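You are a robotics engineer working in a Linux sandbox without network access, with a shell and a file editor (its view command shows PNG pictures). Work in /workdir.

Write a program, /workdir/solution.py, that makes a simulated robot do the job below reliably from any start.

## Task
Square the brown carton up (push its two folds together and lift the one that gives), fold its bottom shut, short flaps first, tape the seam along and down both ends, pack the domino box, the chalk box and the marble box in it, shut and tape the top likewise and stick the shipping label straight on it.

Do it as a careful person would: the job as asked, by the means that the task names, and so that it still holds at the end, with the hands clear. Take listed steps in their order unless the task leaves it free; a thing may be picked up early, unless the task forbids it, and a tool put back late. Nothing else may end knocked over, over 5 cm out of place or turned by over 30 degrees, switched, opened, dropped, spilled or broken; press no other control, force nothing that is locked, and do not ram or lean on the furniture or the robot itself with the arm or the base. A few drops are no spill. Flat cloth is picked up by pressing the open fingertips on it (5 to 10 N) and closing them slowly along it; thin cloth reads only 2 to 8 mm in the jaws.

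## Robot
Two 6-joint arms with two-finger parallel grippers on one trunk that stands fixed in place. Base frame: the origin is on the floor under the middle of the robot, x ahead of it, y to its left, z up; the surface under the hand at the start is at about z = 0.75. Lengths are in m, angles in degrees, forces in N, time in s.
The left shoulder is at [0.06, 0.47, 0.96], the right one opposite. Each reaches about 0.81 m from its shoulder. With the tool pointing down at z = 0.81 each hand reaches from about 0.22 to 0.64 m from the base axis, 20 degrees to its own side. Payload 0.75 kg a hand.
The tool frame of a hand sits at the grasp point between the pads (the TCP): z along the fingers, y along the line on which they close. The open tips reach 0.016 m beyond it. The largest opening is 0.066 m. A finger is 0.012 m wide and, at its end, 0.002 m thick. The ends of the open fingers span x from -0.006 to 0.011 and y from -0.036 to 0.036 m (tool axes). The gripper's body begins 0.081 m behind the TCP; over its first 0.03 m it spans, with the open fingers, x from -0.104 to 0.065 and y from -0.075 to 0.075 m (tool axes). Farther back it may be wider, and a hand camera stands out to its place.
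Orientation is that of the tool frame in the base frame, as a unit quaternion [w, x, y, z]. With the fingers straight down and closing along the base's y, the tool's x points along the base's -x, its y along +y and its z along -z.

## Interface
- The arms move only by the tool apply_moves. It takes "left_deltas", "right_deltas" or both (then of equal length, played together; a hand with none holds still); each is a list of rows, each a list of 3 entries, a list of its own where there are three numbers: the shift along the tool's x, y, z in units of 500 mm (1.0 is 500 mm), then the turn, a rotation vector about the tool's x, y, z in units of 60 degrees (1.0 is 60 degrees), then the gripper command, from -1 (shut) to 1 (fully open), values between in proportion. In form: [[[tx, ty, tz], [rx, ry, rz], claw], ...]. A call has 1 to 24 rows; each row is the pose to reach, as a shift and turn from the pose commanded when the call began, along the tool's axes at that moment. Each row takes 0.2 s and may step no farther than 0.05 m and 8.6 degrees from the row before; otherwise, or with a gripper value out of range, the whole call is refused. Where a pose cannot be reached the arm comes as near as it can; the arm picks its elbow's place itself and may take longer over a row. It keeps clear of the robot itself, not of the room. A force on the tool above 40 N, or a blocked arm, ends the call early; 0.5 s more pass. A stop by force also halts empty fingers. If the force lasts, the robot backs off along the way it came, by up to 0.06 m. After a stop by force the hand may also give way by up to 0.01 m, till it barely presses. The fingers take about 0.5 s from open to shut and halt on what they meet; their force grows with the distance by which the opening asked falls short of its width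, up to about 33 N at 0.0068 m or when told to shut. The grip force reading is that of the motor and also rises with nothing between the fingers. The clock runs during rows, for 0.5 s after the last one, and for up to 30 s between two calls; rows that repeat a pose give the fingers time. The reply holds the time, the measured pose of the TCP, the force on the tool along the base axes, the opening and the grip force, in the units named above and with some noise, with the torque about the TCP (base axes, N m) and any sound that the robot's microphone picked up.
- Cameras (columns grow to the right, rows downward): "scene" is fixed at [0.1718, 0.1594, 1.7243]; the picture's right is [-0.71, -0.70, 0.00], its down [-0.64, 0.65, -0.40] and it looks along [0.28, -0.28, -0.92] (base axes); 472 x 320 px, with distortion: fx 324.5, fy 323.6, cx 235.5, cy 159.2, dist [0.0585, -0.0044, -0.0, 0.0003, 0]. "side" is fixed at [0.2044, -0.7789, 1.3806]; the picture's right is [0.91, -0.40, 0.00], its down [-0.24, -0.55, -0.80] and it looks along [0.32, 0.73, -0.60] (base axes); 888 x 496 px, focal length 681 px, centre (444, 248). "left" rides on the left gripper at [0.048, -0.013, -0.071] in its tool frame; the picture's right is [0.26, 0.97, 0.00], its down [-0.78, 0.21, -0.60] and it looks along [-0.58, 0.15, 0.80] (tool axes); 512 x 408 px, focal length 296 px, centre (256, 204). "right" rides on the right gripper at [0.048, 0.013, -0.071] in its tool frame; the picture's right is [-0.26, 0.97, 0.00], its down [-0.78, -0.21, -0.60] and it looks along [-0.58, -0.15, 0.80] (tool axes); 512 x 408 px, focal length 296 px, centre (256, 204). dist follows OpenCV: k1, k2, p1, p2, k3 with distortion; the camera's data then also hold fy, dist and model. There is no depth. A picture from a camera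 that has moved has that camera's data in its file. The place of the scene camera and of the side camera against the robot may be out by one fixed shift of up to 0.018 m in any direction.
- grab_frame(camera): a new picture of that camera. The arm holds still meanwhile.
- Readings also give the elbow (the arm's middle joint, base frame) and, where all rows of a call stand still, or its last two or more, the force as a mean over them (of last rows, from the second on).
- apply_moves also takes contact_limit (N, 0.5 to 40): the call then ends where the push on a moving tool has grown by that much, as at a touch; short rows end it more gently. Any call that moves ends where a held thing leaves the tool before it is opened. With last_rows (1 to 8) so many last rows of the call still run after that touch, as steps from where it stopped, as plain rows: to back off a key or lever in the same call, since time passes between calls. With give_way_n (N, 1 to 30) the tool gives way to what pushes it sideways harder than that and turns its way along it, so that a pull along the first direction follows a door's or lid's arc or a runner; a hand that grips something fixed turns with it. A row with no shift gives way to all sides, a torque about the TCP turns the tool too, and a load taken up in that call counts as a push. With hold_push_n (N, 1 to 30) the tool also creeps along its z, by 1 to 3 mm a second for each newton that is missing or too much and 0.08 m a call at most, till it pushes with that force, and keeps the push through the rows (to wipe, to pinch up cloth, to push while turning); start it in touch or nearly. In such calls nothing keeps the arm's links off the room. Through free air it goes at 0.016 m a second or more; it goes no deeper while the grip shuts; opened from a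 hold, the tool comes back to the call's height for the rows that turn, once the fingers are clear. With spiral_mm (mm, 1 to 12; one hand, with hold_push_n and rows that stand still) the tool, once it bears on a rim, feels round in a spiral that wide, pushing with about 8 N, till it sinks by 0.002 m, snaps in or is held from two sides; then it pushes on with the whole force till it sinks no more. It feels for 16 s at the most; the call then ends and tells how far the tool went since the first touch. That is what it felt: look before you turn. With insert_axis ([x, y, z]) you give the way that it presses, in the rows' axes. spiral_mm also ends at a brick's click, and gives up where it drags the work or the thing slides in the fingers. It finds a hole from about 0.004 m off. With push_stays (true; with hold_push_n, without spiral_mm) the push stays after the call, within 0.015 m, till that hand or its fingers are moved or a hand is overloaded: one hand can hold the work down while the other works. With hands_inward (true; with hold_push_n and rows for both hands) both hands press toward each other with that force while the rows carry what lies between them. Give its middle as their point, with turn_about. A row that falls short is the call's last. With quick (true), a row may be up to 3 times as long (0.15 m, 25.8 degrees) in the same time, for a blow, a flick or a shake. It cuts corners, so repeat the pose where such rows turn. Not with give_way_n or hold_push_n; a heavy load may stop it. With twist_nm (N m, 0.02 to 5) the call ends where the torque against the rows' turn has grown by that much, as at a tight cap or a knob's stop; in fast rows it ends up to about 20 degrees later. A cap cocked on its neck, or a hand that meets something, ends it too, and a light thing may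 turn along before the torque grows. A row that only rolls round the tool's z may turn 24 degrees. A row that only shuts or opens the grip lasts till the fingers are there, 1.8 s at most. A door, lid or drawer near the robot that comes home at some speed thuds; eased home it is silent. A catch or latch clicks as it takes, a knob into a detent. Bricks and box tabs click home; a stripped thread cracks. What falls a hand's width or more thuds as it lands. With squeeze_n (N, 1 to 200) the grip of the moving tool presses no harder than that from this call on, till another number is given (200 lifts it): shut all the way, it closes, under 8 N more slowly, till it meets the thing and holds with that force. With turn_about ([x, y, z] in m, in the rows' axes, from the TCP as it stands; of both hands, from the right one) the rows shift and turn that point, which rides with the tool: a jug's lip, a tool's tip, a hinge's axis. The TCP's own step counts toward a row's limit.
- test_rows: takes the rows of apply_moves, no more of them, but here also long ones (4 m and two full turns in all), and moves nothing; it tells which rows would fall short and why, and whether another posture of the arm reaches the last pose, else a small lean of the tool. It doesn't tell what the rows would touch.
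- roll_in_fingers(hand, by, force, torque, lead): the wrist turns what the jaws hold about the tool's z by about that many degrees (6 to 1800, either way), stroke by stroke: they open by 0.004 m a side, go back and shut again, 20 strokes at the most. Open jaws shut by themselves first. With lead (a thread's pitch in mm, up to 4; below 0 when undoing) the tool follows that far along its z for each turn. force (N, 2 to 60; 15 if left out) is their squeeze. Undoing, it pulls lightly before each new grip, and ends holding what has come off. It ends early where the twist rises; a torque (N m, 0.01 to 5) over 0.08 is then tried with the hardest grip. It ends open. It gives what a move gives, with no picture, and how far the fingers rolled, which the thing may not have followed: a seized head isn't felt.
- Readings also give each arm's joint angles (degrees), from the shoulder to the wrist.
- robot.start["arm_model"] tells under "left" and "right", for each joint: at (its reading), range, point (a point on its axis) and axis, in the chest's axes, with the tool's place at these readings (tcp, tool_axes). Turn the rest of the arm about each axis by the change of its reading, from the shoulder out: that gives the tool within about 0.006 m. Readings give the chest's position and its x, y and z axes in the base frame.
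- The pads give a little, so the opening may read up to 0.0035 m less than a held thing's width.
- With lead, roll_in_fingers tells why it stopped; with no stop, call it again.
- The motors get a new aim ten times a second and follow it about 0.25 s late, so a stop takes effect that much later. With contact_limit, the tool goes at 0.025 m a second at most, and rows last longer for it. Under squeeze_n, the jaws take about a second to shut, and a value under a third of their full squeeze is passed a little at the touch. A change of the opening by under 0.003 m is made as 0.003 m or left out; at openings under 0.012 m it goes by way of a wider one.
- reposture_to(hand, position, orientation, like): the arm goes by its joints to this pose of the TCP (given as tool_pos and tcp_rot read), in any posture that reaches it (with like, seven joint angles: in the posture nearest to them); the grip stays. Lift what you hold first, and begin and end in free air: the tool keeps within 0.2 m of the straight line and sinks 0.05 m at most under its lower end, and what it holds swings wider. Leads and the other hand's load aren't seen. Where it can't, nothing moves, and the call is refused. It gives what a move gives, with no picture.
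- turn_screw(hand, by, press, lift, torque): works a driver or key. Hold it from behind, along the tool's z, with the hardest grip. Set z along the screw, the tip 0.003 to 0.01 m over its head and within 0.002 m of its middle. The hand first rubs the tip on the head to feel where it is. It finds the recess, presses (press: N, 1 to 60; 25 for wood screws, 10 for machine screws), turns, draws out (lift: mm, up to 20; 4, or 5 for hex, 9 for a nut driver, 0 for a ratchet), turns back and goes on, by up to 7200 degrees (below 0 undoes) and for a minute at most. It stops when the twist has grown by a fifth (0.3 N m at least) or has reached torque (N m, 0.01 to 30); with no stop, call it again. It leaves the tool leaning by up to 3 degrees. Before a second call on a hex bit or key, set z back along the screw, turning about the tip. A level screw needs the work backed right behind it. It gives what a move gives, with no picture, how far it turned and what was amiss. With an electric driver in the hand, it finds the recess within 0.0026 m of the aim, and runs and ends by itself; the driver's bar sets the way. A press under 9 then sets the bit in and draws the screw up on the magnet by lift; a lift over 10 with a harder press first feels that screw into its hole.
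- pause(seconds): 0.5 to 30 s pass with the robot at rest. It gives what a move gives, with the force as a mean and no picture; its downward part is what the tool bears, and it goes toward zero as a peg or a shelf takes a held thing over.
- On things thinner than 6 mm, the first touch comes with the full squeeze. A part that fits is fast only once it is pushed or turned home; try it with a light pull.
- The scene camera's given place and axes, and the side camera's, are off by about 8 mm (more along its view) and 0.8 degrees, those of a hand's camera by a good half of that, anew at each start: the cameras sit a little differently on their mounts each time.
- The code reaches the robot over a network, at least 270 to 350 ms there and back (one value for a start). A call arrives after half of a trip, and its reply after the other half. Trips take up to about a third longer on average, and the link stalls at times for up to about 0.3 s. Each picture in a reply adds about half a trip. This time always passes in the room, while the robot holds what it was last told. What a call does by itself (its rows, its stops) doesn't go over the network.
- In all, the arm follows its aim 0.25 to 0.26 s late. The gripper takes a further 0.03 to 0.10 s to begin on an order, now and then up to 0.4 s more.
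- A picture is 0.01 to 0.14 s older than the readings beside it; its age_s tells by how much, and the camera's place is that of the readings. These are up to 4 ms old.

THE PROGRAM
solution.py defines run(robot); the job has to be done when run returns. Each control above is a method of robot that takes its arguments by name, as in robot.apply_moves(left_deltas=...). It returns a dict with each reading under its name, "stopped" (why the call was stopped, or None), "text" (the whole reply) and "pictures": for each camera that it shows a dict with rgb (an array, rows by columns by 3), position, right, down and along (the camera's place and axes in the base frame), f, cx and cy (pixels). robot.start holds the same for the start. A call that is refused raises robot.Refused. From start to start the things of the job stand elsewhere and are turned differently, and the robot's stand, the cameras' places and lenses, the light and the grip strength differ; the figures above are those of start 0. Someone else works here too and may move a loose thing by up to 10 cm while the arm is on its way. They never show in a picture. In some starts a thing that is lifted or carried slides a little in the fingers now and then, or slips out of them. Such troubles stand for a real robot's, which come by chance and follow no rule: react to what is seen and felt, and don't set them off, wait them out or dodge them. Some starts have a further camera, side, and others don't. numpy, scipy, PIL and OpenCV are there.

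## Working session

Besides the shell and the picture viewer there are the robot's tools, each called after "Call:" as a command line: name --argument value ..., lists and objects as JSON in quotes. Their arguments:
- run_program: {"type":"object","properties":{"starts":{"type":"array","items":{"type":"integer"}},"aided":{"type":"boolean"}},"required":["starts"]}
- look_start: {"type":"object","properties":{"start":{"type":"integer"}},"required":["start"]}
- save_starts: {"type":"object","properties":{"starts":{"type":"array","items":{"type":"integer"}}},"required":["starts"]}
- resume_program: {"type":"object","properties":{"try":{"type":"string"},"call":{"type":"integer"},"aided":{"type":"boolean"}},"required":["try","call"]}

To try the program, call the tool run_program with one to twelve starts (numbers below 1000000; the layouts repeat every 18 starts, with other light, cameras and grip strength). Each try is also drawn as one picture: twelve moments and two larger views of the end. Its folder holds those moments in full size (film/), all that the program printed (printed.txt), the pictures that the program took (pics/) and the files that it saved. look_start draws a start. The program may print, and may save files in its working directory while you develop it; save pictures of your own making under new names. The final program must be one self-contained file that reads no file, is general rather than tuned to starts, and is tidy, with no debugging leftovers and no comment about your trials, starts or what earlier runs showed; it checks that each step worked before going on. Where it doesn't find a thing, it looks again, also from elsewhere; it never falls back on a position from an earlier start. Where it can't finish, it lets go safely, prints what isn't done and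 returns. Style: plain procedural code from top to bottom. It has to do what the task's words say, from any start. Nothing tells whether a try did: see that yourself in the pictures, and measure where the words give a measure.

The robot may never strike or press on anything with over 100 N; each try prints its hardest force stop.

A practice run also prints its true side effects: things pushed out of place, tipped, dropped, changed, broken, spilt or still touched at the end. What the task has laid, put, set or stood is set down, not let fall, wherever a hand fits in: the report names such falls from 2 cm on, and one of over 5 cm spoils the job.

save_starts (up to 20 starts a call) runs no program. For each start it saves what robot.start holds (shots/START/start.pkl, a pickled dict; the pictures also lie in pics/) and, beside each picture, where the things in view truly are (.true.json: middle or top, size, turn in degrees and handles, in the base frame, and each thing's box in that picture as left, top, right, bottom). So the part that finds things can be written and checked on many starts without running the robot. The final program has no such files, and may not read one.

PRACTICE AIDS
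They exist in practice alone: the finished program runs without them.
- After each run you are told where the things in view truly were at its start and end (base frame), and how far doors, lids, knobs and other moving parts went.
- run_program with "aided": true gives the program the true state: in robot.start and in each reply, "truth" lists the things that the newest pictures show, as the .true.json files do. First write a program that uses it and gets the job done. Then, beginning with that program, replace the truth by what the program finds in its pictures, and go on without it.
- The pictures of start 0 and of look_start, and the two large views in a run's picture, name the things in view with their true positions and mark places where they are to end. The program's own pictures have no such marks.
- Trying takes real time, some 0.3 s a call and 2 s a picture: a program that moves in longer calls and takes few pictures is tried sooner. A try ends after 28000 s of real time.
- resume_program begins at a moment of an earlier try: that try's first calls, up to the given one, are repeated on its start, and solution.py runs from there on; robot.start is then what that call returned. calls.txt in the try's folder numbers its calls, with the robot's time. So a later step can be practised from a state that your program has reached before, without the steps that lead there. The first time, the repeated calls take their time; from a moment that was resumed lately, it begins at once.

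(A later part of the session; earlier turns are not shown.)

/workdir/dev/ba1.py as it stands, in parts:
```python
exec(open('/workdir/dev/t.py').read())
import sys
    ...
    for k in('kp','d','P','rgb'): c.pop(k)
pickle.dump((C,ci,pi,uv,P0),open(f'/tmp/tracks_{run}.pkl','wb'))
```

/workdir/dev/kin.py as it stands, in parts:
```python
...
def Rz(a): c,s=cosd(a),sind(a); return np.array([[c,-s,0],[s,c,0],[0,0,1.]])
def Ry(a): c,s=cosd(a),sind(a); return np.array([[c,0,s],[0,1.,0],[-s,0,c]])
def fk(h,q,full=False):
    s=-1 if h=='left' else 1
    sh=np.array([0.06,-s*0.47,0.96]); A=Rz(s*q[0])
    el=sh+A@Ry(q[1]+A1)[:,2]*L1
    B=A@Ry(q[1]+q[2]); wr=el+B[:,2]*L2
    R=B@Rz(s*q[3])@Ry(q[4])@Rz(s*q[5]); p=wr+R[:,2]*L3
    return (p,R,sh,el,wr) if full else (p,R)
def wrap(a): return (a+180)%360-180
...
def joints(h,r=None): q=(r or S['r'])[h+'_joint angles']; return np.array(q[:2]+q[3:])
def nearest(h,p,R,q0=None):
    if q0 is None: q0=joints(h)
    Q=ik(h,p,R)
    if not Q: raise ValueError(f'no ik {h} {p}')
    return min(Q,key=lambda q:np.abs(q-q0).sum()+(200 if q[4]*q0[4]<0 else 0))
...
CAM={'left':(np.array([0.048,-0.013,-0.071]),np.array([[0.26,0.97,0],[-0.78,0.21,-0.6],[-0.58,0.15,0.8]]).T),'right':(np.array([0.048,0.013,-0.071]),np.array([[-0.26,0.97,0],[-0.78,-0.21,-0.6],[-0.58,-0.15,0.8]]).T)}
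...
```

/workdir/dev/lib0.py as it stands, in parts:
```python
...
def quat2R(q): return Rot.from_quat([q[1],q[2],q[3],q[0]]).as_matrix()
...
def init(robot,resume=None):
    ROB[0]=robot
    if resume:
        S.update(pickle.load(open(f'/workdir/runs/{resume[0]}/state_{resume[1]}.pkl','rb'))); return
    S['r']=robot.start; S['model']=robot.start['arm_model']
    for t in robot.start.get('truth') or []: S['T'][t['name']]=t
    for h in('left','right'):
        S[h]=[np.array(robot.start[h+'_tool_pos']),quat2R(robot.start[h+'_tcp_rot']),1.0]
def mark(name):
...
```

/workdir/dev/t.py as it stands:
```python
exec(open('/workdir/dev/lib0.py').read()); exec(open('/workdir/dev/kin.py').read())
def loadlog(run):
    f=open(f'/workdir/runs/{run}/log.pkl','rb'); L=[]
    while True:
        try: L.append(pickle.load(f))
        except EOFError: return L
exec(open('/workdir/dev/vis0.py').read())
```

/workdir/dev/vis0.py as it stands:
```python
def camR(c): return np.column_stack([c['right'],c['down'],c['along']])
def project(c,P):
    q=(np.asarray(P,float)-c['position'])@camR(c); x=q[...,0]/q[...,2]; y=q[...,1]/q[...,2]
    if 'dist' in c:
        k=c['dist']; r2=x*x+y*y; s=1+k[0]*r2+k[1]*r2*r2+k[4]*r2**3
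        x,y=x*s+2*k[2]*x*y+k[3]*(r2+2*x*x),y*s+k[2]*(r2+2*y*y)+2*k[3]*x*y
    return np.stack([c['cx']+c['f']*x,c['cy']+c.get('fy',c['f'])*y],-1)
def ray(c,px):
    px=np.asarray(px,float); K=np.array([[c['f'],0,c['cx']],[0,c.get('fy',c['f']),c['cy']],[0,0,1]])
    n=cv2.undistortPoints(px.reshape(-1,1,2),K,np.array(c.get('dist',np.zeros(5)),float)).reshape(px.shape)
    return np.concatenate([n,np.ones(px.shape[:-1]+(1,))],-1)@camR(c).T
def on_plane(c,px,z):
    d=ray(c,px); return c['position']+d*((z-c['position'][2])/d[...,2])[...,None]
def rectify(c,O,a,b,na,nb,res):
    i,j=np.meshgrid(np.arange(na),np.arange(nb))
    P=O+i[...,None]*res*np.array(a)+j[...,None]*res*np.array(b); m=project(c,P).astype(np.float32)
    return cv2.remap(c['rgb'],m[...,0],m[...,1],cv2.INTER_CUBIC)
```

```bash
cd /workdir; cat > dev/ba2.py <<'E'
exec(open('/workdir/dev/t.py').read())
import sys, scipy.sparse as sp, scipy.sparse.linalg as spl
def ba(run,pose_fn,x0,sig,iters=25,verbose=True):
    C,ci,pi,uv,P=pickle.load(open(f'/tmp/tracks_{run}.pkl','rb')); x=x0.copy(); P=P.copy(); n=len(x); N=len(ci)
    def res(x,P):
        T=pose_fn(C,x); p=np.array([t[0] for t in T])[ci]; R=np.array([t[1] for t in T])[ci]
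        f=np.array([t[2] if len(t)>2 else c['f'] for t,c in zip(T,C)])[ci]
        q=np.einsum('nij,ni->nj',R,P[pi]-p); return (q[:,:2]/q[:,2:]*f[:,None]+[255.5,203.5]-uv)
    P0=P.copy()
    for it in range(iters):
        r=res(x,P); e=np.linalg.norm(r,axis=1); s=max(0.6,30*0.7**it); w=np.repeat(1/np.sqrt(1+(e/s)**2),2)/0.5
        Jx=np.column_stack([((res(x+np.eye(n)[k]*sig[k]*1e-4,P)-r)/(sig[k]*1e-4)).ravel() for k in range(n)])*w[:,None]
        JP=np.column_stack([((res(x,P+np.eye(3)[k]*1e-6)-r)/1e-6).ravel() for k in range(3)])*w[:,None]
        JP=sp.csr_matrix((JP.ravel(),(np.repeat(np.arange(2*N),3),(np.repeat(pi,2)[:,None]*3+np.arange(3)).ravel())),shape=(2*N,P.size))
        rw=r.ravel()*w; sp_=0.2 if it>4 else 0.03
        A=Jx.T@Jx+np.diag(1/sig**2); B=JP.T@Jx; D=(JP.T@JP+sp.eye(P.size)/sp_**2).tocsc(); lu=spl.splu(D)
        gx=Jx.T@rw+(x-x0)/sig**2; gP=JP.T@rw+(P-P0).ravel()/sp_**2
        DB=lu.solve(B); Sx=A-B.T@DB; dx=-np.linalg.solve(Sx,gx-DB.T@gP); x+=dx; P+=-(lu.solve(gP)+DB@dx).reshape(-1,3)
    e=np.linalg.norm(res(x,P),axis=1)
    if verbose: print(run,'median px',np.median(e),'frac<1',(e<1).mean())
    return C,x,P,np.sqrt(np.diag(np.linalg.inv(Sx))),e,ci,pi
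def free(C,x):
    return [(c['position']+x[6*k:6*k+3],Rot.from_rotvec(x[6*k+3:6*k+6]).as_matrix()@Rot.from_matrix(camR(c)).as_matrix()) for k,c in enumerate(C)]
if __name__=='__main__':
    for run in sys.argv[1:]:
        C,x,P,sd,e,ci,pi=ba(run,free,np.zeros(216),np.tile([0.01]*3+[0.06]*3,36))
        pickle.dump((C,free(C,x),P,np.bincount(ci,e<1,36)),open(f'/tmp/free_{run}.pkl','wb'))
        h=np.histogram(P[:,2],np.arange(0.73,0.85,0.004)); print(h[0])
        for hand in('left','right'):
          for k,c in enumerate(C):
            if c['hand']!=hand: continue
            Rt=quat2R(c['read'][hand+'_tcp_rot']); pt=np.array(c['read'][hand+'_tool_pos']); dR=Rot.from_rotvec(x[6*k+3:6*k+6]).as_matrix()
            tcp=c['position']+x[6*k:6*k+3]+dR@(pt-c['position'])-pt
            print(hand[0],np.round(c['q']).astype(int),'tcp',np.round(tcp*1000,1),'rotW',np.round(np.degrees(x[6*k+3:6*k+6]),1),'rotT',np.round(np.degrees(Rt.T@x[6*k+3:6*k+6]),1),int(((ci==k)&(e<1)).sum()))
E
time python dev/ba2.py 008_start1 008_start7
```

```text
008_start1 median px 0.27091847025181726 frac<1 0.8597328244274809
[  7   6  34  81 107 101  79  31  11  13   7   9  28  65  66  14  10  15  10   5   3   2   6  22  28  40   9   8   3]
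l [ 17  30  65  44 111 -18] tcp [4.6 7.3 5.4] rotW [-0.1 -1.1 -0.2] rotT [-0.8 -0.5  0.7] 90
l [ 14   0  88  36 100  -3] tcp [1.6 6.1 9. ] rotW [ 0.  -1.1 -0.4] rotT [-0.5 -0.6  0.9] 165
l [ 38  13  95 -22  74 -35] tcp [4.5 7.7 5.2] rotW [ 0.4 -0.4 -0.9] rotT [-0.7  0.1  0.8] 43
l [25 30 82 49 73 24] tcp [4.4 4.3 4.4] rotW [ 0.1 -1.1  0.1] rotT [ 0.1 -0.9  0.7] 58
l [ 13   1 106  40  89   8] tcp [1.9 6.6 7.8] rotW [ 0.1 -1.2 -0.2] rotT [-0.2 -0.8  0.8] 127
l [25 17 77 48 93 44] tcp [2.9 1.4 8.5] rotW [-0.3 -1.  -0. ] rotT [ 0.4 -0.6  0.8] 99
l [ 12  12 105  50  90 -34] tcp [3.2 9.4 3.7] rotW [ 0.4 -1.3 -0. ] rotT [-1.  -0.5  0.8] 109
l [ 30  40  51  32 109  72] tcp [ 3.4 -0.9  5.6] rotW [-0.6 -0.9 -0.1] rotT [ 0.8 -0.4  0.7] 53
l [ 13  -5 100  44  96  12] tcp [1.  5.8 9.3] rotW [-0.1 -1.2 -0.1] rotT [-0.1 -0.8  0.9] 137
l [ 45   2 124  44  29  43] tcp [0.6 2.1 4.1] rotW [ 0.2 -1.1 -0.1] rotT [ 0.3 -0.8  0.8] 84
l [ 16   1 124  73  65  -9] tcp [1.6 7.1 4.7] rotW [ 0.7 -1.3  0.2] rotT [-0.5 -1.   1. ] 94
l [ 37 -15 125  50  53   2] tcp [-1.4  4.4  5.5] rotW [ 0.4 -1.1 -0.1] rotT [-0.5 -0.6  0.9] 130
l [ 29  11 101  65  58  36] tcp [3.6 2.5 7. ] rotW [ 0.2 -1.2  0.3] rotT [ 0.4 -0.8  0.9] 91
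l [57  9 82  5 92 36] tcp [-3.   0.2  4.8] rotW [-0.1 -0.1 -0.8] rotT [ 0.  -0.1  0.8] 143
l [ 64  12 100 -27  67  13] tcp [-1.3  4.4  1.7] rotW [ 0.5  0.2 -0.8] rotT [0.  0.1 1. ] 70
l [ 42   2 104  -4  70 -28] tcp [2.5 6.4 5.6] rotW [ 0.4 -0.6 -0.8] rotT [-0.7  0.1  0.8] 148
l [ 29  50  33  38 116 -12] tcp [4.7 5.6 3. ] rotW [-0.1 -0.8 -0.4] rotT [-0.6 -0.2  0.6] 50
l [37 19 64 31 92 24] tcp [0.4 1.7 6.7] rotW [-0.3 -0.8 -0.5] rotT [-0.  -0.4  0.9] 129
r [ 39   6 117  33  29  34] tcp [ -1.6   3.2 -10.5] rotW [-2.1 -0.4  1.9] rotT [ 1.7  0.2 -2.3] 79
r [29 15 83 30 83 71] tcp [ 6.4 -2.  -8.8] rotW [-4.2 -0.3 -0.4] rotT [ 2.3 -3.4  1.2] 27
r [29 29 68 48 91 25] tcp [  0.7  -2.5 -12.8] rotW [-5.1 -0.2  0.6] rotT [ 4.7 -0.5  1.8] 118
r [ 28 -10 107  41  74  34] tcp [  0.9  -5.8 -10.5] rotW [-4.2  0.2  0.3] rotT [ 4.1 -0.9  0.5] 151
r [ 21  21  87  41  85 -31] tcp [  1.6  -8.6 -14.3] rotW [-5.1  0.3  1.2] rotT [3.5 3.7 1.3] 82
r [ 34  -1  96  -8  90 -12] tcp [  9.2 -12.1  -2.2] rotW [-3.9 -3.  -1.2] rotT [4.7 0.8 1.7] 86
r [ -1   6  86  41 110  27] tcp [  1.5  -9.9 -10.6] rotW [-4.8  2.2  0.1] rotT [ 4.2 -0.5  3.1] 51
r [ 18  36  72  68 104  21] tcp [ -2.   -1.2 -14.3] rotW [-5.2  1.1  2.8] rotT [5.1 0.3 3.3] 63
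r [  7   8 105  66 102   9] tcp [ -4.5  -5.6 -12.6] rotW [-4.8  2.2  3.2] rotT [5.1 1.4 3.2] 126
r [ 54   8  95 -24  88 -16] tcp [13.  -5.   4.8] rotW [-2.5 -4.8 -0.6] rotT [4.9 1.4 1.9] 82
r [  3   4 116  64  87  13] tcp [ -6.6  -4.1 -13.9] rotW [-3.6  2.5  3.3] rotT [5.1 1.  1.8] 104
r [18  5 89 33 98  1] tcp [  3.4 -11.2 -10.2] rotW [-5.2  0.3 -0.3] rotT [4.5 1.2 2.2] 172
r [ -3  25 101  68 104  -2] tcp [ -7.1  -3.2 -14.3] rotW [-3.6  2.8  4.4] rotT [4.9 2.4 3.1] 90
r [ 21  -8 100  38  93  35] tcp [  1.6  -8.7 -10.1] rotW [-4.8  0.4 -0.3] rotT [ 4.3 -1.4  1.8] 127
r [ 31  42  29  18 115 -26] tcp [ 9.  -5.  -7.4] rotW [-4.7 -1.4 -2.9] rotT [3.5 2.7 3.6] 80
r [  8  25  79  32 108   5] tcp [  3.1  -9.6 -10.9] rotW [-5.4  1.   0.9] rotT [4.8 0.9 2.8] 41
r [ 35  -1 116  66  57  15] tcp [ -5.9  -1.2 -11.9] rotW [-3.5  0.5  2.5] rotT [ 4.2  1.  -0.5] 130
r [ 26 -12 114  49  73  13] tcp [ -1.8  -7.  -13.1] rotW [-4.3  0.5  0.9] rotT [4.3 0.8 0.4] 175
008_start7 median px 0.2905696227224128 frac<1 0.8606474456246839
[ 2  5  4 25 32 51 70 81 24 16 11 11 15 31 70 14 83 18 47 17  5  7 10 14 33 39  7  4  3]
l [ 17  30  65  44 112 -18] tcp [-1.8 -5.9 -1.4] rotW [ 0.2  0.4 -2.3] rotT [-0.2  2.1  1.1] 72
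l [ 14   0  89  36 100  -4] tcp [ 3.6 -5.6 -1.8] rotW [ 1.   0.4 -2.5] rotT [-1.   2.   1.5] 141
l [ 38  13  95 -22  74 -35] tcp [ 2.   1.3 -2.7] rotW [ 2.2  1.8 -2.8] rotT [0.5 1.6 3.6] 82
l [25 30 82 50 73 24] tcp [-1.2 -5.6 -5.9] rotW [ 0.8 -0.1 -2.8] rotT [-2.   1.3  1.8] 58
l [ 12   1 106  40  89   7] tcp [ 0.9 -4.5 -0.6] rotW [ 0.6  0.4 -2.8] rotT [-1.5  1.8  1.5] 130
l [25 17 77 49 93 44] tcp [ 2.7 -6.5 -4.2] rotW [ 0.5 -0.1 -2.4] rotT [-1.8  0.8  1.4] 110
l [ 12  11 105  50  90 -34] tcp [-2.9 -6.3  0.8] rotW [ 0.3  0.1 -2.6] rotT [-0.2  2.3  1.3] 114
l [ 30  40  51  32 110  72] tcp [ 2.2 -1.3 -6.7] rotW [ 0.   1.6 -2.3] rotT [-2.2  1.   1.4] 57
l [ 12  -5 100  45  96  11] tcp [ 4.2 -5.9  0. ] rotW [ 0.8  0.2 -2.4] rotT [-1.5  1.7  1.3] 148
l [ 45   2 124  45  28  43] tcp [ 1.8 -4.7  0.1] rotW [ 1.2 -0.1 -3.2] rotT [-1.7  1.2  2.7] 108
l [ 16   1 124  73  66 -10] tcp [ 0.7 -7.9  1.2] rotW [ 1.  -0.5 -2.5] rotT [-1.7  1.6  1.5] 143
l [ 37 -15 124  50  53   2] tcp [ 2.5 -6.4  3.3] rotW [ 1.2 -0.3 -2.7] rotT [-1.   1.9  2.1] 99
l [ 29  10 101  66  58  35] tcp [ 3.2 -7.8 -2.8] rotW [ 1.1 -0.6 -2.4] rotT [-2.1  0.5  1.7] 96
l [57  9 82  5 92 36] tcp [ 5.8 -1.1 -0.1] rotW [ 0.9  1.1 -2.8] rotT [-0.7  1.4  2.7] 134
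l [ 64  11 100 -27  67  13] tcp [ 4.4 -2.4  1.1] rotW [ 2.1  1.1 -2.7] rotT [0.3 1.  3.4] 141
l [ 41   2 104  -4  70 -28] tcp [ 1.8 -1.  -1.6] rotW [ 1.7  1.1 -3. ] rotT [0.6 1.7 3.2] 159
l [ 29  49  33  38 116 -12] tcp [-4.  -5.2 -4.1] rotW [ 0.2  0.3 -2.3] rotT [-0.1  1.7  1.5] 59
l [36 18 64 32 92 23] tcp [ 5.1 -5.9 -2.7] rotW [ 0.9  0.3 -2.6] rotT [-1.1  1.8  1.8] 167
r [ 39   7 117  33  29  34] tcp [-8.4  6.8  5.5] rotW [-2.2 -3.2  5.2] rotT [ 0.8 -0.1 -6.4] 55
r [29 15 83 30 83 71] tcp [7.  2.5 0.4] rotW [-1.5 -2.   4. ] rotT [ 1.7 -1.9 -4. ] 8
r [29 30 68 48 91 25] tcp [-0.3  3.8 -2.1] rotW [-1.5 -2.5  3. ] rotT [ 3.1 -0.4 -2.8] 87
r [ 28 -10 107  41  75  34] tcp [1.7 0.  3. ] rotW [-2.2 -2.9  3.1] rotT [ 2.7 -1.  -3.9] 143
r [ 21  22  87  41  85 -31] tcp [-4.  -2.6 -4.6] rotW [-1.7 -2.3  4. ] rotT [ 2.3  2.5 -3.6] 89
r [ 34  -1  96  -8  90 -12] tcp [ 4.  -0.4  8.5] rotW [-2.  -0.9  5. ] rotT [ 2.6  0.2 -4.8] 64
r [ -1   7  86  42 110  28] tcp [ 8.1 -0.9 -3.3] rotW [-2.6 -0.8  3. ] rotT [ 3.6 -0.5 -1.6] 63
r [ 18  36  72  68 104  22] tcp [ 0.2  7.8 -1.5] rotW [-2.7 -1.6  2.6] rotT [ 4.1 -0.4 -0.3] 63
r [  8   9 105  66 102   9] tcp [-1.2 -0.5 -4.8] rotW [-2.4 -1.7  2.8] rotT [ 3.9  0.3 -1.1] 102
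r [ 54   9  95 -24  88 -16] tcp [1.3 4.9 9. ] rotW [-1.  -0.8  5.4] rotT [ 2.7 -1.  -4.7] 51
r [  3   4 116  64  87  13] tcp [-3.1 -2.4 -8.6] rotW [-2.5 -1.5  3.8] rotT [ 4.2  0.2 -2.3] 75
r [19  5 89 33 98  1] tcp [2.  0.8 1.7] rotW [-2.4 -2.   3.4] rotT [ 3.6  0.7 -2.9] 118
r [ -3  25 101  68 104  -2] tcp [ -6.4   0.1 -15.3] rotW [-1.7 -1.3  3.2] rotT [ 3.6  1.1 -1.1] 52
r [ 21  -8 101  38  93  35] tcp [ 4.7 -1.   2.1] rotW [-2.1 -2.3  3.1] rotT [ 2.9 -1.1 -3. ] 83
r [ 31  42  29  18 115 -26] tcp [5.6 9.3 8.1] rotW [-2.8 -1.1  2.9] rotT [ 2.1  2.9 -2.3] 67
r [  8  25  79  32 108   5] tcp [ 0.7 -1.4 -6.2] rotW [-1.4 -1.4  4. ] rotT [ 3.5  0.5 -2.7] 33
r [ 35  -1 116  66  57  15] tcp [-6.5  2.4  3. ] rotW [-2.6 -3.4  3.2] rotT [ 3.3 -0.2 -4.2] 103
r [ 26 -13 114  49  72  12] tcp [-1.3 -1.6  1.2] rotW [-2.5 -3.   3.1] rotT [ 3.1  0.  -3.8] 129
real	0m25.848s
user	0m31.650s
sys	0m0.183s
```

```bash
cd /workdir; cat > dev/ba3.py <<'E'
exec(open('/workdir/dev/ba2.py').read().split("if __name__")[0])
def axes(h,q):
    s=-1 if h=='left' else 1
    p,R,sh,el,wr=fk(h,q,True); A=Rz(s*q[0]); B=A@Ry(q[1]+q[2]); B4=B@Rz(s*q[3])
    return p,R,[(sh,s*Z),(sh,A[:,1]),(el,A[:,1]),(el,s*B[:,2]),(wr,B4[:,1]),(wr,s*R[:,2])]
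def grav(h,q):
    p,R,sh,el,wr=fk(h,q,True); _,_,ax=axes(h,q)
    M=[(1,0.8,(sh+el)/2),(2,0.9,(el+wr)/2),(5,0.9,wr+R[:,2]*0.08)]
    return np.array([sum(np.dot(np.cross(c-o,-Z*9.81*m),a) for k,m,c in M if k>=j) for j,(o,a) in enumerate(ax)])
def fit(run,terms,show=True):
    C,T,P,cnt=pickle.load(open(f'/tmp/free_{run}.pkl','rb'))
    SIG=dict(q=[3]*6,t=[10]*3,cr=[1]*3,flex=[1]*6,back=[1]*6,base=[10]*3,ct=[5]*3)
    sig=np.concatenate([SIG[t] for t in terms]*2+[[20]*3,[2]*3,[20]]).astype(float); n=(len(sig)-7)//2
    def split(x):
        d={};k=0
        for t in terms: d[t]=x[k:k+len(SIG[t])]; k+=len(SIG[t])
        return d
    for c in C:
        h=c['hand']; c['g']=grav(h,c['q']); c['lag']=wrap(nearest(h,*c['cmd'][:2],c['q'])-c['q'])
        pt=np.array(c['read'][h+'_tool_pos']); c['Rc']=Rot.from_matrix(camR(c)).as_matrix()
    def res(x,raw=False):
        D={'left':split(x[:n]),'right':split(x[n:2*n])}; G=x[2*n:]; out=[]; RG=Rot.from_rotvec(np.radians(G[3:6])).as_matrix(); O=np.array([0.4,0,0.75])
        for c,t,k in zip(C,T,cnt):
            h=c['hand']; d=D[h]; p0,R0=fk(h,c['q'])
            q=c['q']+d.get('q',0)+d.get('flex',0)*c['g']+d.get('back',0)*np.tanh(c['lag']*3)
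            p,R=fk(h,q); Rc=R@R0.T@c['Rc']@Rot.from_rotvec(np.radians(d.get('cr',np.zeros(3)))).as_matrix()
            pc=p+R@(R0.T@(c['position']-p0)+d.get('t',np.zeros(3))/1000)+d.get('base',0)/1000
            pt=O+RG@(t[0]-O)*(1+G[6]/1000)+G[:3]/1000; w=1 if raw else min(1,k/80)
            out.append(np.r_[(pc-pt)*1000,np.degrees(Rot.from_matrix(Rc@(RG@t[1]).T).as_rotvec())*5]*w)
        return np.array(out) if raw else np.r_[np.concatenate(out)/0.7,x/sig]
    s=least_squares(res,np.zeros(len(sig)),loss='soft_l1'); r=res(s.x,True)
    print(run,terms,'cost %.0f'%s.cost,'med mm',np.median(np.linalg.norm(r[:,:3],axis=1)).round(2),'deg',(np.median(np.linalg.norm(r[:,3:],axis=1))/5).round(2))
    if show:
        for h,x in(('L',s.x[:n]),('R',s.x[n:2*n])): print('  ',h,{k:np.round(v,2).tolist() for k,v in split(x).items()})
        print('   G',s.x[2*n:].round(2))
for run in('008_start1','008_start7'):
    for terms in(['q','t','cr'],['q','t','cr','base'],['q','t','cr','flex'],['q','t','cr','flex','back'],['q','t','cr','flex','base']): fit(run,terms)
E
time python dev/ba3.py
```

```text
Traceback (most recent call last):
  File "/workdir/dev/ba3.py", line 37, in <module>
    for terms in(['q','t','cr'],['q','t','cr','base'],['q','t','cr','flex'],['q','t','cr','flex','back'],['q','t','cr','flex','base']): fit(run,terms)
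                                                                                                                                        ~~~^^^^^^^^^^^
  File "/workdir/dev/ba3.py", line 31, in fit
    s=least_squares(res,np.zeros(len(sig)),loss='soft_l1'); r=res(s.x,True)
      ^^^^^^^^^^^^^
NameError: name 'least_squares' is not defined

real	0m0.405s
user	0m0.529s
sys	0m0.045s
```

```bash
cd /workdir; sed -i '1a from scipy.optimize import least_squares' dev/ba3.py; time python dev/ba3.py
```

```text
008_start1 ['q', 't', 'cr'] cost 34 med mm 0.74 deg 0.09
   L {'q': [0.39, 0.56, -0.43, 0.42, -1.0, -0.72], 't': [3.54, 0.44, -1.36], 'cr': [0.46, -0.01, 0.11]}
   R {'q': [1.01, 0.93, -0.5, -4.69, 0.59, 2.71], 't': [2.68, 0.17, 0.33], 'cr': [0.34, -0.3, 0.03]}
   G [ -7.05  -7.79   2.55  -0.77   0.5   -0.33 -18.43]
008_start1 ['q', 't', 'cr', 'base'] cost 29 med mm 0.57 deg 0.1
   L {'q': [0.26, 0.37, -0.33, 0.38, -0.96, -0.83], 't': [3.25, 0.49, -1.28], 'cr': [0.45, 0.03, 0.1], 'base': [0.24, -1.05, 0.02]}
   R {'q': [0.92, 0.66, -0.35, -4.74, 0.65, 2.6], 't': [2.8, 0.39, -0.23], 'cr': [0.34, -0.34, 0.03], 'base': [1.2, 2.8, -1.06]}
   G [ -6.01  -6.99   4.23  -0.77   0.37  -0.3  -21.42]
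008_start1 ['q', 't', 'cr', 'flex'] cost 33 med mm 0.66 deg 0.08
   L {'q': [0.37, 0.48, 0.01, 0.5, -0.99, -0.74], 't': [3.6, 0.46, -1.32], 'cr': [0.48, 0.0, 0.09], 'flex': [-0.0, 0.01, -0.1, 0.22, 0.17, -0.0]}
   R {'q': [1.03, 0.9, -0.51, -4.66, 0.59, 2.72], 't': [2.66, 0.09, 0.35], 'cr': [0.35, -0.3, 0.03], 'flex': [-0.0, 0.01, 0.01, 0.01, 0.02, 0.0]}
   G [ -7.51  -7.63   2.19  -0.76   0.56  -0.32 -18.27]
008_start1 ['q', 't', 'cr', 'flex', 'back'] cost 31 med mm 0.61 deg 0.07
   L {'q': [0.37, 0.49, 0.03, 0.5, -0.97, -0.72], 't': [3.59, 0.5, -1.35], 'cr': [0.49, -0.0, 0.1], 'flex': [-0.0, 0.01, -0.11, 0.26, 0.19, 0.0], 'back': [0.02, 0.01, 0.02, 0.03, 0.02, 0.05]}
   R {'q': [1.02, 0.88, -0.52, -4.58, 0.58, 2.73], 't': [2.78, 0.11, 0.3], 'cr': [0.37, -0.29, 0.03], 'flex': [-0.0, 0.01, 0.01, 0.1, 0.03, 0.0], 'back': [0.0, -0.01, 0.01, 0.08, -0.03, -0.07]}
   G [ -7.62  -7.61   2.01  -0.76   0.58  -0.32 -17.87]
008_start1 ['q', 't', 'cr', 'flex', 'base'] cost 28 med mm 0.58 deg 0.09
   L {'q': [0.26, 0.33, -0.22, 0.42, -0.97, -0.85], 't': [3.3, 0.49, -1.18], 'cr': [0.46, 0.04, 0.09], 'flex': [0.0, 0.01, -0.02, 0.17, 0.09, -0.0], 'base': [0.3, -0.97, 0.46]}
   R {'q': [0.94, 0.55, -0.27, -4.71, 0.66, 2.63], 't': [2.73, 0.33, -0.31], 'cr': [0.32, -0.33, 0.03], 'flex': [-0.0, 0.01, -0.01, -0.07, -0.07, -0.0], 'base': [1.22, 2.68, -1.44]}
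   G [ -6.35  -6.84   3.95  -0.73   0.42  -0.31 -21.12]
008_start7 ['q', 't', 'cr'] cost 141 med mm 1.12 deg 0.16
   L {'q': [0.37, -0.04, -0.1, -1.17, 0.2, -2.05], 't': [-3.66, -2.14, 8.73], 'cr': [0.19, -0.06, 0.26]}
   R {'q': [1.8, 0.33, -0.1, -3.92, -1.52, -2.36], 't': [3.96, 4.03, -4.61], 'cr': [-0.17, 0.23, -0.27]}
   G [ 5.8  -1.72 -1.28 -0.43 -1.76  0.08 -5.45]
008_start7 ['q', 't', 'cr', 'base'] cost 134 med mm 0.96 deg 0.15
   L {'q': [0.24, -0.26, 0.02, -1.21, 0.24, -2.15], 't': [-4.09, -2.02, 8.88], 'cr': [0.17, -0.02, 0.26], 'base': [-1.5, -2.73, 0.85]}
   R {'q': [1.64, -0.2, 0.27, -3.99, -1.42, -2.53], 't': [4.23, 4.08, -6.22], 'cr': [-0.16, 0.18, -0.25], 'base': [0.27, 3.4, -1.28]}
   G [ 5.   -2.35  1.7  -0.43 -1.9   0.12 -9.74]
008_start7 ['q', 't', 'cr', 'flex'] cost 139 med mm 1.2 deg 0.13
   L {'q': [0.39, -0.1, 0.11, -1.15, 0.21, -2.03], 't': [-3.58, -2.17, 8.71], 'cr': [0.2, -0.06, 0.25], 'flex': [-0.0, 0.01, -0.05, 0.07, 0.14, 0.0]}
   R {'q': [1.76, 0.01, -0.26, -3.77, -1.66, -2.39], 't': [3.96, 3.94, -4.72], 'cr': [-0.14, 0.18, -0.33], 'flex': [0.0, 0.04, 0.08, 0.18, -0.41, -0.0]}
   G [ 5.39 -1.84 -1.68 -0.42 -1.73  0.08 -4.9 ]
008_start7 ['q', 't', 'cr', 'flex', 'back'] cost 135 med mm 1.16 deg 0.13
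   L {'q': [0.36, -0.16, 0.23, -1.14, 0.21, -2.06], 't': [-3.76, -2.14, 8.91], 'cr': [0.2, -0.05, 0.26], 'flex': [0.0, 0.02, -0.08, 0.08, 0.17, 0.0], 'back': [-0.01, -0.03, -0.02, -0.04, -0.03, 0.01]}
   R {'q': [1.75, 0.14, -0.31, -3.59, -1.59, -2.34], 't': [3.82, 3.74, -4.3], 'cr': [-0.12, 0.13, -0.31], 'flex': [-0.0, 0.03, 0.05, 0.26, -0.53, 0.0], 'back': [0.12, -0.02, 0.01, 0.18, 0.12, -0.07]}
   G [ 5.6  -1.62 -1.51 -0.43 -1.73  0.09 -5.77]
008_start7 ['q', 't', 'cr', 'flex', 'base'] cost 131 med mm 0.96 deg 0.13
   L {'q': [0.24, -0.38, -0.15, -1.24, 0.24, -2.16], 't': [-3.99, -2.08, 8.67], 'cr': [0.17, -0.01, 0.26], 'flex': [0.0, 0.01, 0.06, -0.04, -0.01, 0.0], 'base': [-1.66, -3.02, 0.97]}
   R {'q': [1.58, -0.64, 0.47, -3.87, -1.55, -2.56], 't': [4.39, 4.07, -6.63], 'cr': [-0.16, 0.11, -0.35], 'flex': [-0.0, 0.05, 0.01, 0.07, -0.54, -0.0], 'base': [0.48, 3.76, -1.44]}
   G [ 4.77 -2.53  1.86 -0.42 -1.92  0.11 -9.12]
real	0m37.941s
user	0m48.144s
sys	0m0.091s
```

```bash
cd /workdir
cat > /tmp/a.py <<'E'
exec(open('/workdir/dev/ba3.py').read().split("def fit")[0])
for run in('008_start1','008_start7'):
  L=[l for l in loadlog(run) if l['name']=='move']
  for h in('left','right'):
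    Q=np.array([joints(h,l['read']) for l in L]); Qc=np.array([nearest(h,*l['cmd'][h][:2],q) for l,q in zip(L,Q)]); G=np.array([grav(h,q) for q in Q])
    d=np.diff(Qc,axis=0); lag=(Qc-Q)[1:]; G=G[1:]
    print(run,h)
    for j in range(6):
        ok=abs(d[:,j])>3; sg=np.sign(d[ok,j]); A=np.column_stack([sg,sg*abs(G[ok,j]),G[ok,j],np.ones(ok.sum())])
        if j in(0,5): A[:,1:3]=0
        x=np.linalg.lstsq(A,lag[ok,j],rcond=None)[0]; print('  j',j,x,'rms',np.std(A@x-lag[ok,j]).round(2),'raw',np.std(lag[ok,j]).round(2),'G',G[:,j].min().round(1),G[:,j].max().round(1))
E
python /tmp/a.py
```

```text
008_start1 left
  j 0 [ 0.1904  0.      0.     -0.0574] rms 0.1 raw 0.22 G 0.0 0.0
  j 1 [ 0.0981  0.1543 -0.1699  0.4516] rms 0.18 raw 0.97 G 3.6 9.5
  j 2 [-1.7403  0.6065 -0.4279  1.7203] rms 0.25 raw 0.61 G 3.4 4.0
  j 3 [ 0.2646  0.1434 -0.1232  0.3596] rms 0.16 raw 0.37 G -0.5 0.3
  j 4 [ 0.299   0.331  -0.3449 -0.1043] rms 0.19 raw 0.41 G -0.3 0.2
  j 5 [ 0.2066  0.      0.     -0.0812] rms 0.15 raw 0.26 G -0.0 0.0
008_start1 right
  j 0 [0.2044 0.     0.     0.368 ] rms 0.23 raw 0.31 G 0.0 0.0
  j 1 [ 0.1546  0.1755 -0.1796  0.7652] rms 0.2 raw 1.09 G 3.9 9.0
  j 2 [ 0.5168  0.0253  0.0399 -0.2959] rms 0.2 raw 0.63 G 2.9 4.1
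  j 3 [ 0.1549  0.4138  0.021  -0.4972] rms 0.19 raw 0.38 G -0.6 0.3
  j 4 [ 0.4953 -1.1863  0.1805 -0.2483] rms 0.29 raw 0.45 G -0.5 0.1
  j 5 [0.4138 0.     0.     0.2993] rms 0.32 raw 0.52 G -0.0 0.0
008_start7 left
  j 0 [0.073  0.     0.     0.1475] rms 0.16 raw 0.18 G 0.0 0.0
  j 1 [ 0.965   0.0274 -0.1796  0.8181] rms 0.13 raw 1.01 G 3.6 9.4
  j 2 [-6.5386  1.835  -0.9638  3.7036] rms 0.16 raw 0.51 G 3.3 4.0
  j 3 [ 0.0467  0.7188  0.4035 -0.0362] rms 0.19 raw 0.35 G -0.5 0.3
  j 4 [ 0.4699 -1.3401  0.6039 -0.0783] rms 0.16 raw 0.35 G -0.3 0.2
  j 5 [0.2534 0.     0.     0.1942] rms 0.29 raw 0.39 G -0.0 0.0
008_start7 right
  j 0 [0.1946 0.     0.     0.3207] rms 0.26 raw 0.33 G 0.0 0.0
  j 1 [ 0.009   0.1776 -0.1384  0.3844] rms 0.2 raw 1.0 G 3.9 9.0
  j 2 [-1.0235  0.4353 -0.6152  2.2058] rms 0.14 raw 0.66 G 2.9 4.1
  j 3 [ 0.2693  0.0772 -0.0039 -0.4571] rms 0.21 raw 0.37 G -0.6 0.3
  j 4 [ 0.61   -1.6747  0.4349 -0.1937] rms 0.23 raw 0.48 G -0.5 0.1
  j 5 [0.4673 0.     0.     0.2958] rms 0.19 raw 0.5 G -0.0 0.0
```

```bash
cd /workdir; cat > /tmp/a.py <<'E'
exec(open('/workdir/dev/t.py').read())
cal={('008_start1','left'):([3.54,0.44,-1.36],[0.46,-0.01,0.11]),('008_start1','right'):([2.68,0.17,0.33],[0.34,-0.3,0.03]),('008_start7','left'):([-3.66,-2.14,8.73],[0.19,-0.06,0.26]),('008_start7','right'):([3.96,4.03,-4.61],[-0.17,0.23,-0.27])}
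ims=[]
for (run,h),(t,cr) in cal.items():
    l=[l for l in loadlog(run) if l['name']=='grab' and h in l['pictures']][1]; c=l['pictures'][h]
    p=np.array(l['read'][h+'_tool_pos']); R=quat2R(l['read'][h+'_tcp_rot'])
    print(R.T@(c['position']-p), c['f'], Rot.from_matrix(CAM[h][1].T@R.T@camR(c)).as_rotvec()*57.3)
    im=cv2.resize(c['rgb'][:,:,::-1],None,fx=2,fy=2,interpolation=cv2.INTER_CUBIC)
    Rc=camR(c)@Rot.from_rotvec(np.radians(cr)).as_matrix(); c2=dict(c,position=c['position']+R@np.array(t)/1000,right=Rc[:,0],down=Rc[:,1],along=Rc[:,2])
    for cc,col in((c,(0,0,255)),(c2,(0,255,0))):
        for x in(-0.006,0.006):
            for y in(-0.033,0.033):
                u=project(cc,p+R@np.array([x,y,0.016])); cv2.circle(im,tuple((u*2).astype(int)),3,col,-1)
    ims.append(im[150:500,150:900])
cv2.imwrite('v/a.png',np.vstack([np.hstack(ims[:2]),np.hstack(ims[2:])]))
E
python /tmp/a.py
```

```text
[ 0.048  -0.0128 -0.0705] 296.5 [0.1434 0.2673 0.0847]
[ 0.0479  0.0124 -0.0728] 296.5 [ 0.0441 -0.1634 -0.3001]
[ 0.0489 -0.0133 -0.0709] 296.5 [0.0519 0.4259 0.0236]
[ 0.0488  0.013  -0.0725] 296.5 [ 0.2305 -0.3393 -0.3248]
```

View /workdir/v/a.png

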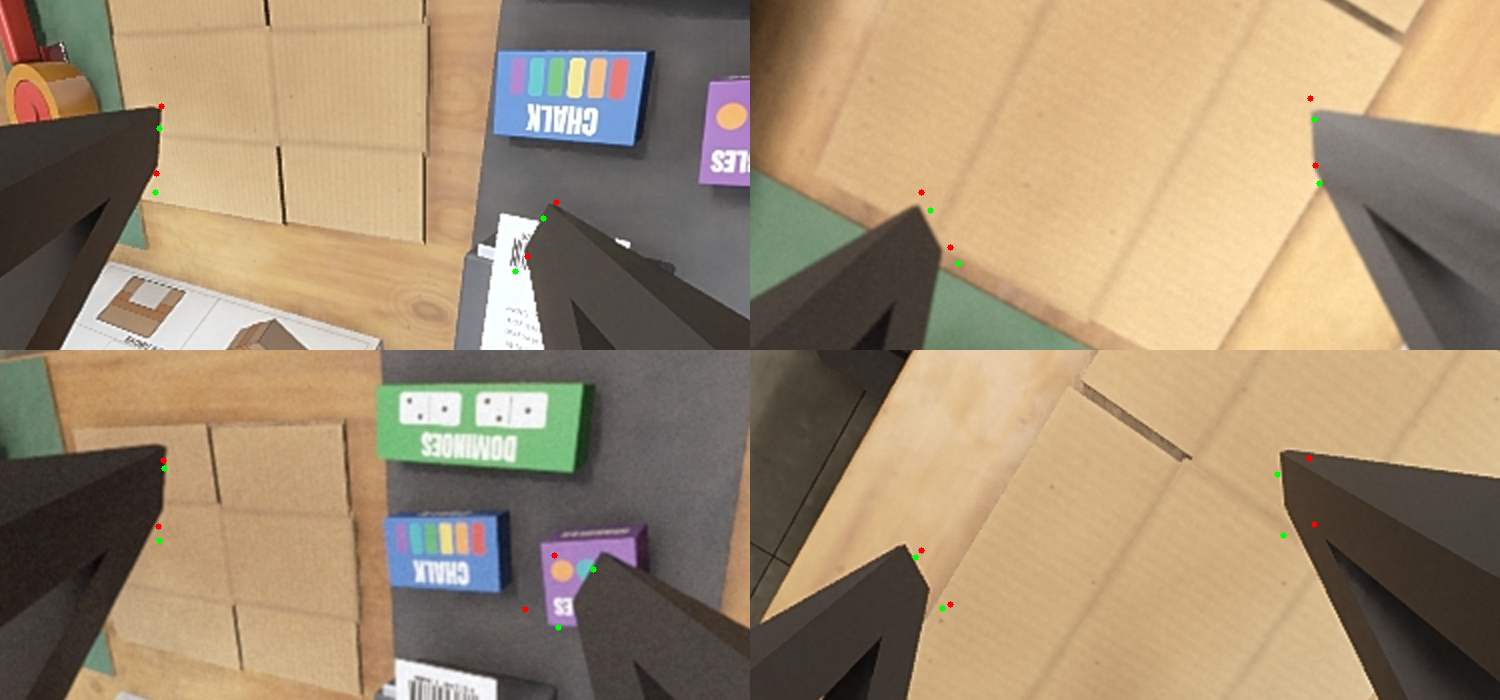

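```bash
cd /workdir; mkdir -p src; cat > src/a_base.py <<'E'
import cv2
import numpy as np
from scipy.spatial.transform import Rotation

HANDS = ('left', 'right')
X, Y, Z = np.eye(3)
S = {}          # what is known: the robot, its last readings, its calibration, the things


class Failed(Exception):
    """A step of the job that could not be done."""


# ---------------------------------------------------------------- geometry

def sind(a):
    return np.sin(np.radians(a))


def cosd(a):
    return np.cos(np.radians(a))


def norm(v):
    return float(np.linalg.norm(v))


def unit(v):
    return np.asarray(v, float) / norm(v)


def wrap(a, period=360):
    return (a + period / 2) % period - period / 2


def heading(a):
    return np.array([cosd(a), sind(a), 0.0])


def yaw_of(v):
    return float(np.degrees(np.arctan2(v[1], v[0])))


def turn(degrees):
    """Rotation matrix of a rotation vector in degrees."""
    return cv2.Rodrigues(np.radians(np.array(degrees, float)))[0]


def turn_of(R):
    return np.degrees(Rotation.from_matrix(R).as_rotvec())


def axes_zy(z, y):
    """Tool axes with the fingers along z, closing as near along y as can be."""
    z = unit(z)
    y = unit(y - z * np.dot(y, z))
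    return np.column_stack([np.cross(y, z), y, z])


def axes_zx(z, x):
    z = unit(z)
    x = unit(x - z * np.dot(x, z))
    return np.column_stack([x, np.cross(z, x), z])


def placed(point, R, offset):
    """The tool pose that brings the tool's point `offset` to `point`."""
    return point - R @ np.asarray(offset, float), R


# ---------------------------------------------------------------- the arms

LIMITS = np.array([[-175, 175], [-104, 70], [2, 178], [-175, 175], [-105, 126], [-175, 175]], float)
UPPER, FORE, HAND, BEND = 0.30594, 0.3, 0.1997, 11.31
SIDE = {'left': -1, 'right': 1}
TIP = 0.016


def about_z(a):
    c, s = cosd(a), sind(a)
    return np.array([[c, -s, 0], [s, c, 0], [0, 0, 1.0]])


def about_y(a):
    c, s = cosd(a), sind(a)
    return np.array([[c, 0, s], [0, 1.0, 0], [-s, 0, c]])


def shoulder(hand):
    return np.array([0.06, -SIDE[hand] * 0.47, 0.96])


def links(hand, q):
    """Elbow, wrist, TCP and tool axes at the joint angles q."""
    s = SIDE[hand]
    A = about_z(s * q[0])
    B = A @ about_y(q[1] + q[2])
    R = B @ about_z(s * q[3]) @ about_y(q[4]) @ about_z(s * q[5])
    elbow = shoulder(hand) + A @ about_y(q[1] + BEND)[:, 2] * UPPER
    wrist = elbow + B[:, 2] * FORE
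    return elbow, wrist, wrist + R[:, 2] * HAND, R


def forward(hand, q):
    return links(hand, q)[2:]


def inverse(hand, p, R, near=None, margin=0.0):
    """Joint angles for a tool pose, in the posture nearest to `near`; None if there are none."""
    s = SIDE[hand]
    d = p - R[:, 2] * HAND - shoulder(hand)
    reach = norm(d)
    if not 0.1 < reach < UPPER + FORE - 0.002 - margin * 0.002:
        return None
    azimuth = yaw_of(d)
    down = np.degrees(np.arccos(d[2] / reach))
    q2 = down - BEND - np.degrees(np.arccos((UPPER ** 2 + reach ** 2 - FORE ** 2) / (2 * UPPER * reach)))
    pitch = down + np.degrees(np.arccos((FORE ** 2 + reach ** 2 - UPPER ** 2) / (2 * FORE * reach)))
    W = (about_z(azimuth) @ about_y(pitch)).T @ R
    found = []
    for f in (1, -1):
        q = np.array([s * azimuth, q2, pitch - q2, s * yaw_of(f * W[:, 2]),
                      f * np.degrees(np.arccos(np.clip(W[2, 2], -1, 1))), s * yaw_of([-f * W[2, 0], f * W[2, 1]])])
        if (q >= LIMITS[:, 0] + margin).all() and (q <= LIMITS[:, 1] - margin).all():
            found.append(q)
    near = np.array([30, 0, 90, 0, 90, 0]) if near is None else near
    return min(found, key=lambda q: np.abs(q - near).sum()) if found else None


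def read_pose(hand):
    w, x, y, z = S['read'][hand + '_tcp_rot']
    return np.array(S['read'][hand + '_tool_pos']), Rotation.from_quat([x, y, z, w]).as_matrix()


def read_joints(hand):
    coarse = np.delete(S['read'][hand + '_joint angles'], 2)
    fine = inverse(hand, *read_pose(hand), near=coarse)
    return coarse if fine is None or np.abs(fine - coarse).max() > 0.5 else fine


def joints(hand):
    """The true joint angles: the readings plus their calibrated offsets."""
    return read_joints(hand) + S[hand]['offset']


def pose(hand):
    return forward(hand, joints(hand))


def aim(hand):
    return forward(hand, S[hand]['aim'])


def gap(hand):
    return S['read'][hand + '_finger_gap']


def claw(width):
    return float(np.clip(2 * width / 0.066 - 1, -1, 1))


def call(name, **arguments):
    reply = getattr(S['robot'], name)(**arguments)
    if 'time' in reply:
        S['read'] = reply
    return reply


def trailing(hand, q, way):
    """How far the soft joints stay behind their command when they move in the senses `way`."""
    elbow, wrist, tcp, _ = links(hand, q)
    out = heading(SIDE[hand] * q[0])
    load = 9.81 * np.dot(0.85 * elbow + 0.99 * wrist + 0.36 * tcp - 2.2 * shoulder(hand)
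                         + 0.4 * (shoulder(hand) - elbow) + 0.4 * (elbow - shoulder(hand)), out)
    friction = np.array([0.18, 0.1 + 0.16 * load, 0.55, 0.25, 0.35, 0.3]) * S[hand]['friction']
    return friction * way + np.array([0, 0.6 - 0.17 * load, 0, 0, 0, 0])


def sync(hand):
    """Command the pose where the arm stands, so that the commanded pose is known exactly."""
    reading = S['read']
    S[hand].update(command=read_pose(hand), aim=joints(hand), way=np.zeros(6))
    call('reposture_to', hand=hand, position=list(reading[hand + '_tool_pos']),
         orientation=list(reading[hand + '_tcp_rot']), like=list(reading[hand + '_joint angles']))


def rows_of(hand, commands):
    p0, R0 = S[hand]['command']
    return [[(R0.T @ (p - p0) / 0.5).tolist(), (turn_of(R0.T @ R) / 60).tolist(), float(g)] for p, R, g in commands]


def play(tracks, **options):
    """Run lists of (true joint angles, grip) for one or both arms. False if the robot stopped early."""
    commands = {hand: [] for hand in tracks}
    last = {hand: S[hand]['command'] for hand in tracks}
    for k in range(max(len(track) for track in tracks.values())):
        goal, parts = {}, 1
        for hand, track in tracks.items():
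            q, grip = track[min(k, len(track) - 1)]
            arm = S[hand]
            arm['way'] = np.clip(arm['way'] + (q - arm['aim']) / 0.25, -1, 1)
            arm.update(aim=q, grip=grip)
            p, R = forward(hand, q - arm['offset'] + trailing(hand, q, arm['way']) + arm['trim'])
            goal[hand] = p, turn_of(last[hand][1].T @ R)
            parts = max(parts, int(norm(p - last[hand][0]) / 0.049) + 1, int(norm(goal[hand][1]) / 8.4) + 1)
        for hand, (p, spin) in goal.items():
            p0, R0 = last[hand]
            commands[hand] += [(p0 + (p - p0) * i / parts, R0 @ turn(spin * i / parts), S[hand]['grip'])
                               for i in range(1, parts + 1)]
            last[hand] = commands[hand][-1][:2]
    for k in range(0, len(commands[hand]), 24):
        reply = call('apply_moves', **{h + '_deltas': rows_of(h, c[k:k + 24]) for h, c in commands.items()}, **options)
        for hand in tracks:
            S[hand]['command'] = commands[hand][k:k + 24][-1][:2]
        if reply['stopped']:
            for hand in tracks:
                S[hand].update(command=read_pose(hand), aim=joints(hand), way=np.zeros(6), trim=np.zeros(6))
            return False
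    return True


def track_of(hand, poses):
    """Joint angles along a list of (position, axes[, grip])."""
    q, grip, track = S[hand]['aim'], S[hand]['grip'], []
    for target in poses:
        q = inverse(hand, target[0], target[1], near=q)
        if q is None:
            raise Failed(f'the {hand} hand cannot reach {np.round(target[0], 3)}')
        grip = target[2] if len(target) > 2 else grip
        track.append((q, grip))
    return track


def follow(hold=0, left=None, right=None, **options):
    """Move along lists of poses, one for each row."""
    lists = {hand: poses for hand, poses in zip(HANDS, (left, right)) if poses}
    return play({hand: track_of(hand, poses + poses[-1:] * hold) for hand, poses in lists.items()}, **options)


def between(a, b, count):
    spin = turn_of(a[1].T @ b[1])
    return [(a[0] + (b[0] - a[0]) * i / count, a[1] @ turn(spin * i / count), *b[2:]) for i in range(1, count + 1)]


def rows_needed(a, b, step):
    return int(max(norm(b[0] - a[0]) / step, norm(turn_of(a[1].T @ b[1])) / min(7, step * 250))) + 1


def move(left=None, right=None, step=0.035, **options):
    """Move one or both tools in a straight line to (position, axes[, grip])."""
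    goals = {hand: goal for hand, goal in zip(HANDS, (left, right)) if goal is not None}
    count = max(rows_needed(aim(hand), goal, step) for hand, goal in goals.items())
    return follow(**{hand: between(aim(hand), goal, count) for hand, goal in goals.items()}, **options)


def shift(hand, by, **options):
    p, R = aim(hand)
    return move(**{hand: (p + by, R)}, **options)


def set_grip(hand, grip, hold=2, **options):
    return play({hand: [(S[hand]['aim'], grip)] * (1 + hold)}, **options)


def swing_joints(goals, step=0.04, **options):
    """Move by the joints to (joint angles, grip) for one or both arms."""
    count = 1
    for hand, (q, _) in goals.items():
        way = [forward(hand, S[hand]['aim'] + (q - S[hand]['aim']) * s) for s in np.linspace(0, 1, 11)]
        count = max(count, 1 + int(10 * max(max(norm(a[0] - b[0]) / step, norm(turn_of(a[1].T @ b[1])) / (190 * step))
                                            for a, b in zip(way, way[1:]))))
    return play({hand: [(S[hand]['aim'] + (q - S[hand]['aim']) * i / count, grip) for i in range(1, count + 1)]
                 for hand, (q, grip) in goals.items()}, **options)


def swing(left=None, right=None, **options):
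    goals = {hand: track_of(hand, [goal])[0] for hand, goal in zip(HANDS, (left, right)) if goal is not None}
    return swing_joints(goals, **options)
E
cat > /tmp/a.py <<'E'
exec(open('/workdir/dev/ba3.py').read().split("def fit")[0])
G0=grav
exec(open('/workdir/src/a_base.py').read())
rng=np.random.default_rng(0)
for k in range(4):
    q=np.array([30,0,90,0,80,0])+rng.normal(0,20,6); elbow,wrist,tcp,R=links('right',q); sh=shoulder('right'); out=heading(q[0])
    print(G0('right',q)[1], 9.81*np.dot(0.85*elbow+0.99*wrist+0.36*tcp-2.2*sh,out), inverse('right',tcp,R,q)-q)
E
python /tmp/a.py
```

```text
5.035123622997018 5.034929575795101 [ 0. -0. -0. -0.  0.  0.]
7.504071834516084 7.503743532051599 [ 0.  0.  0. -0. -0.  0.]
4.794123750264973 4.793325751456751 [ 0.  0.  0. -0. -0.  0.]
7.3717267864682405 7.3715999331491515 [ 0. -0.  0.  0.  0. -0.]
```

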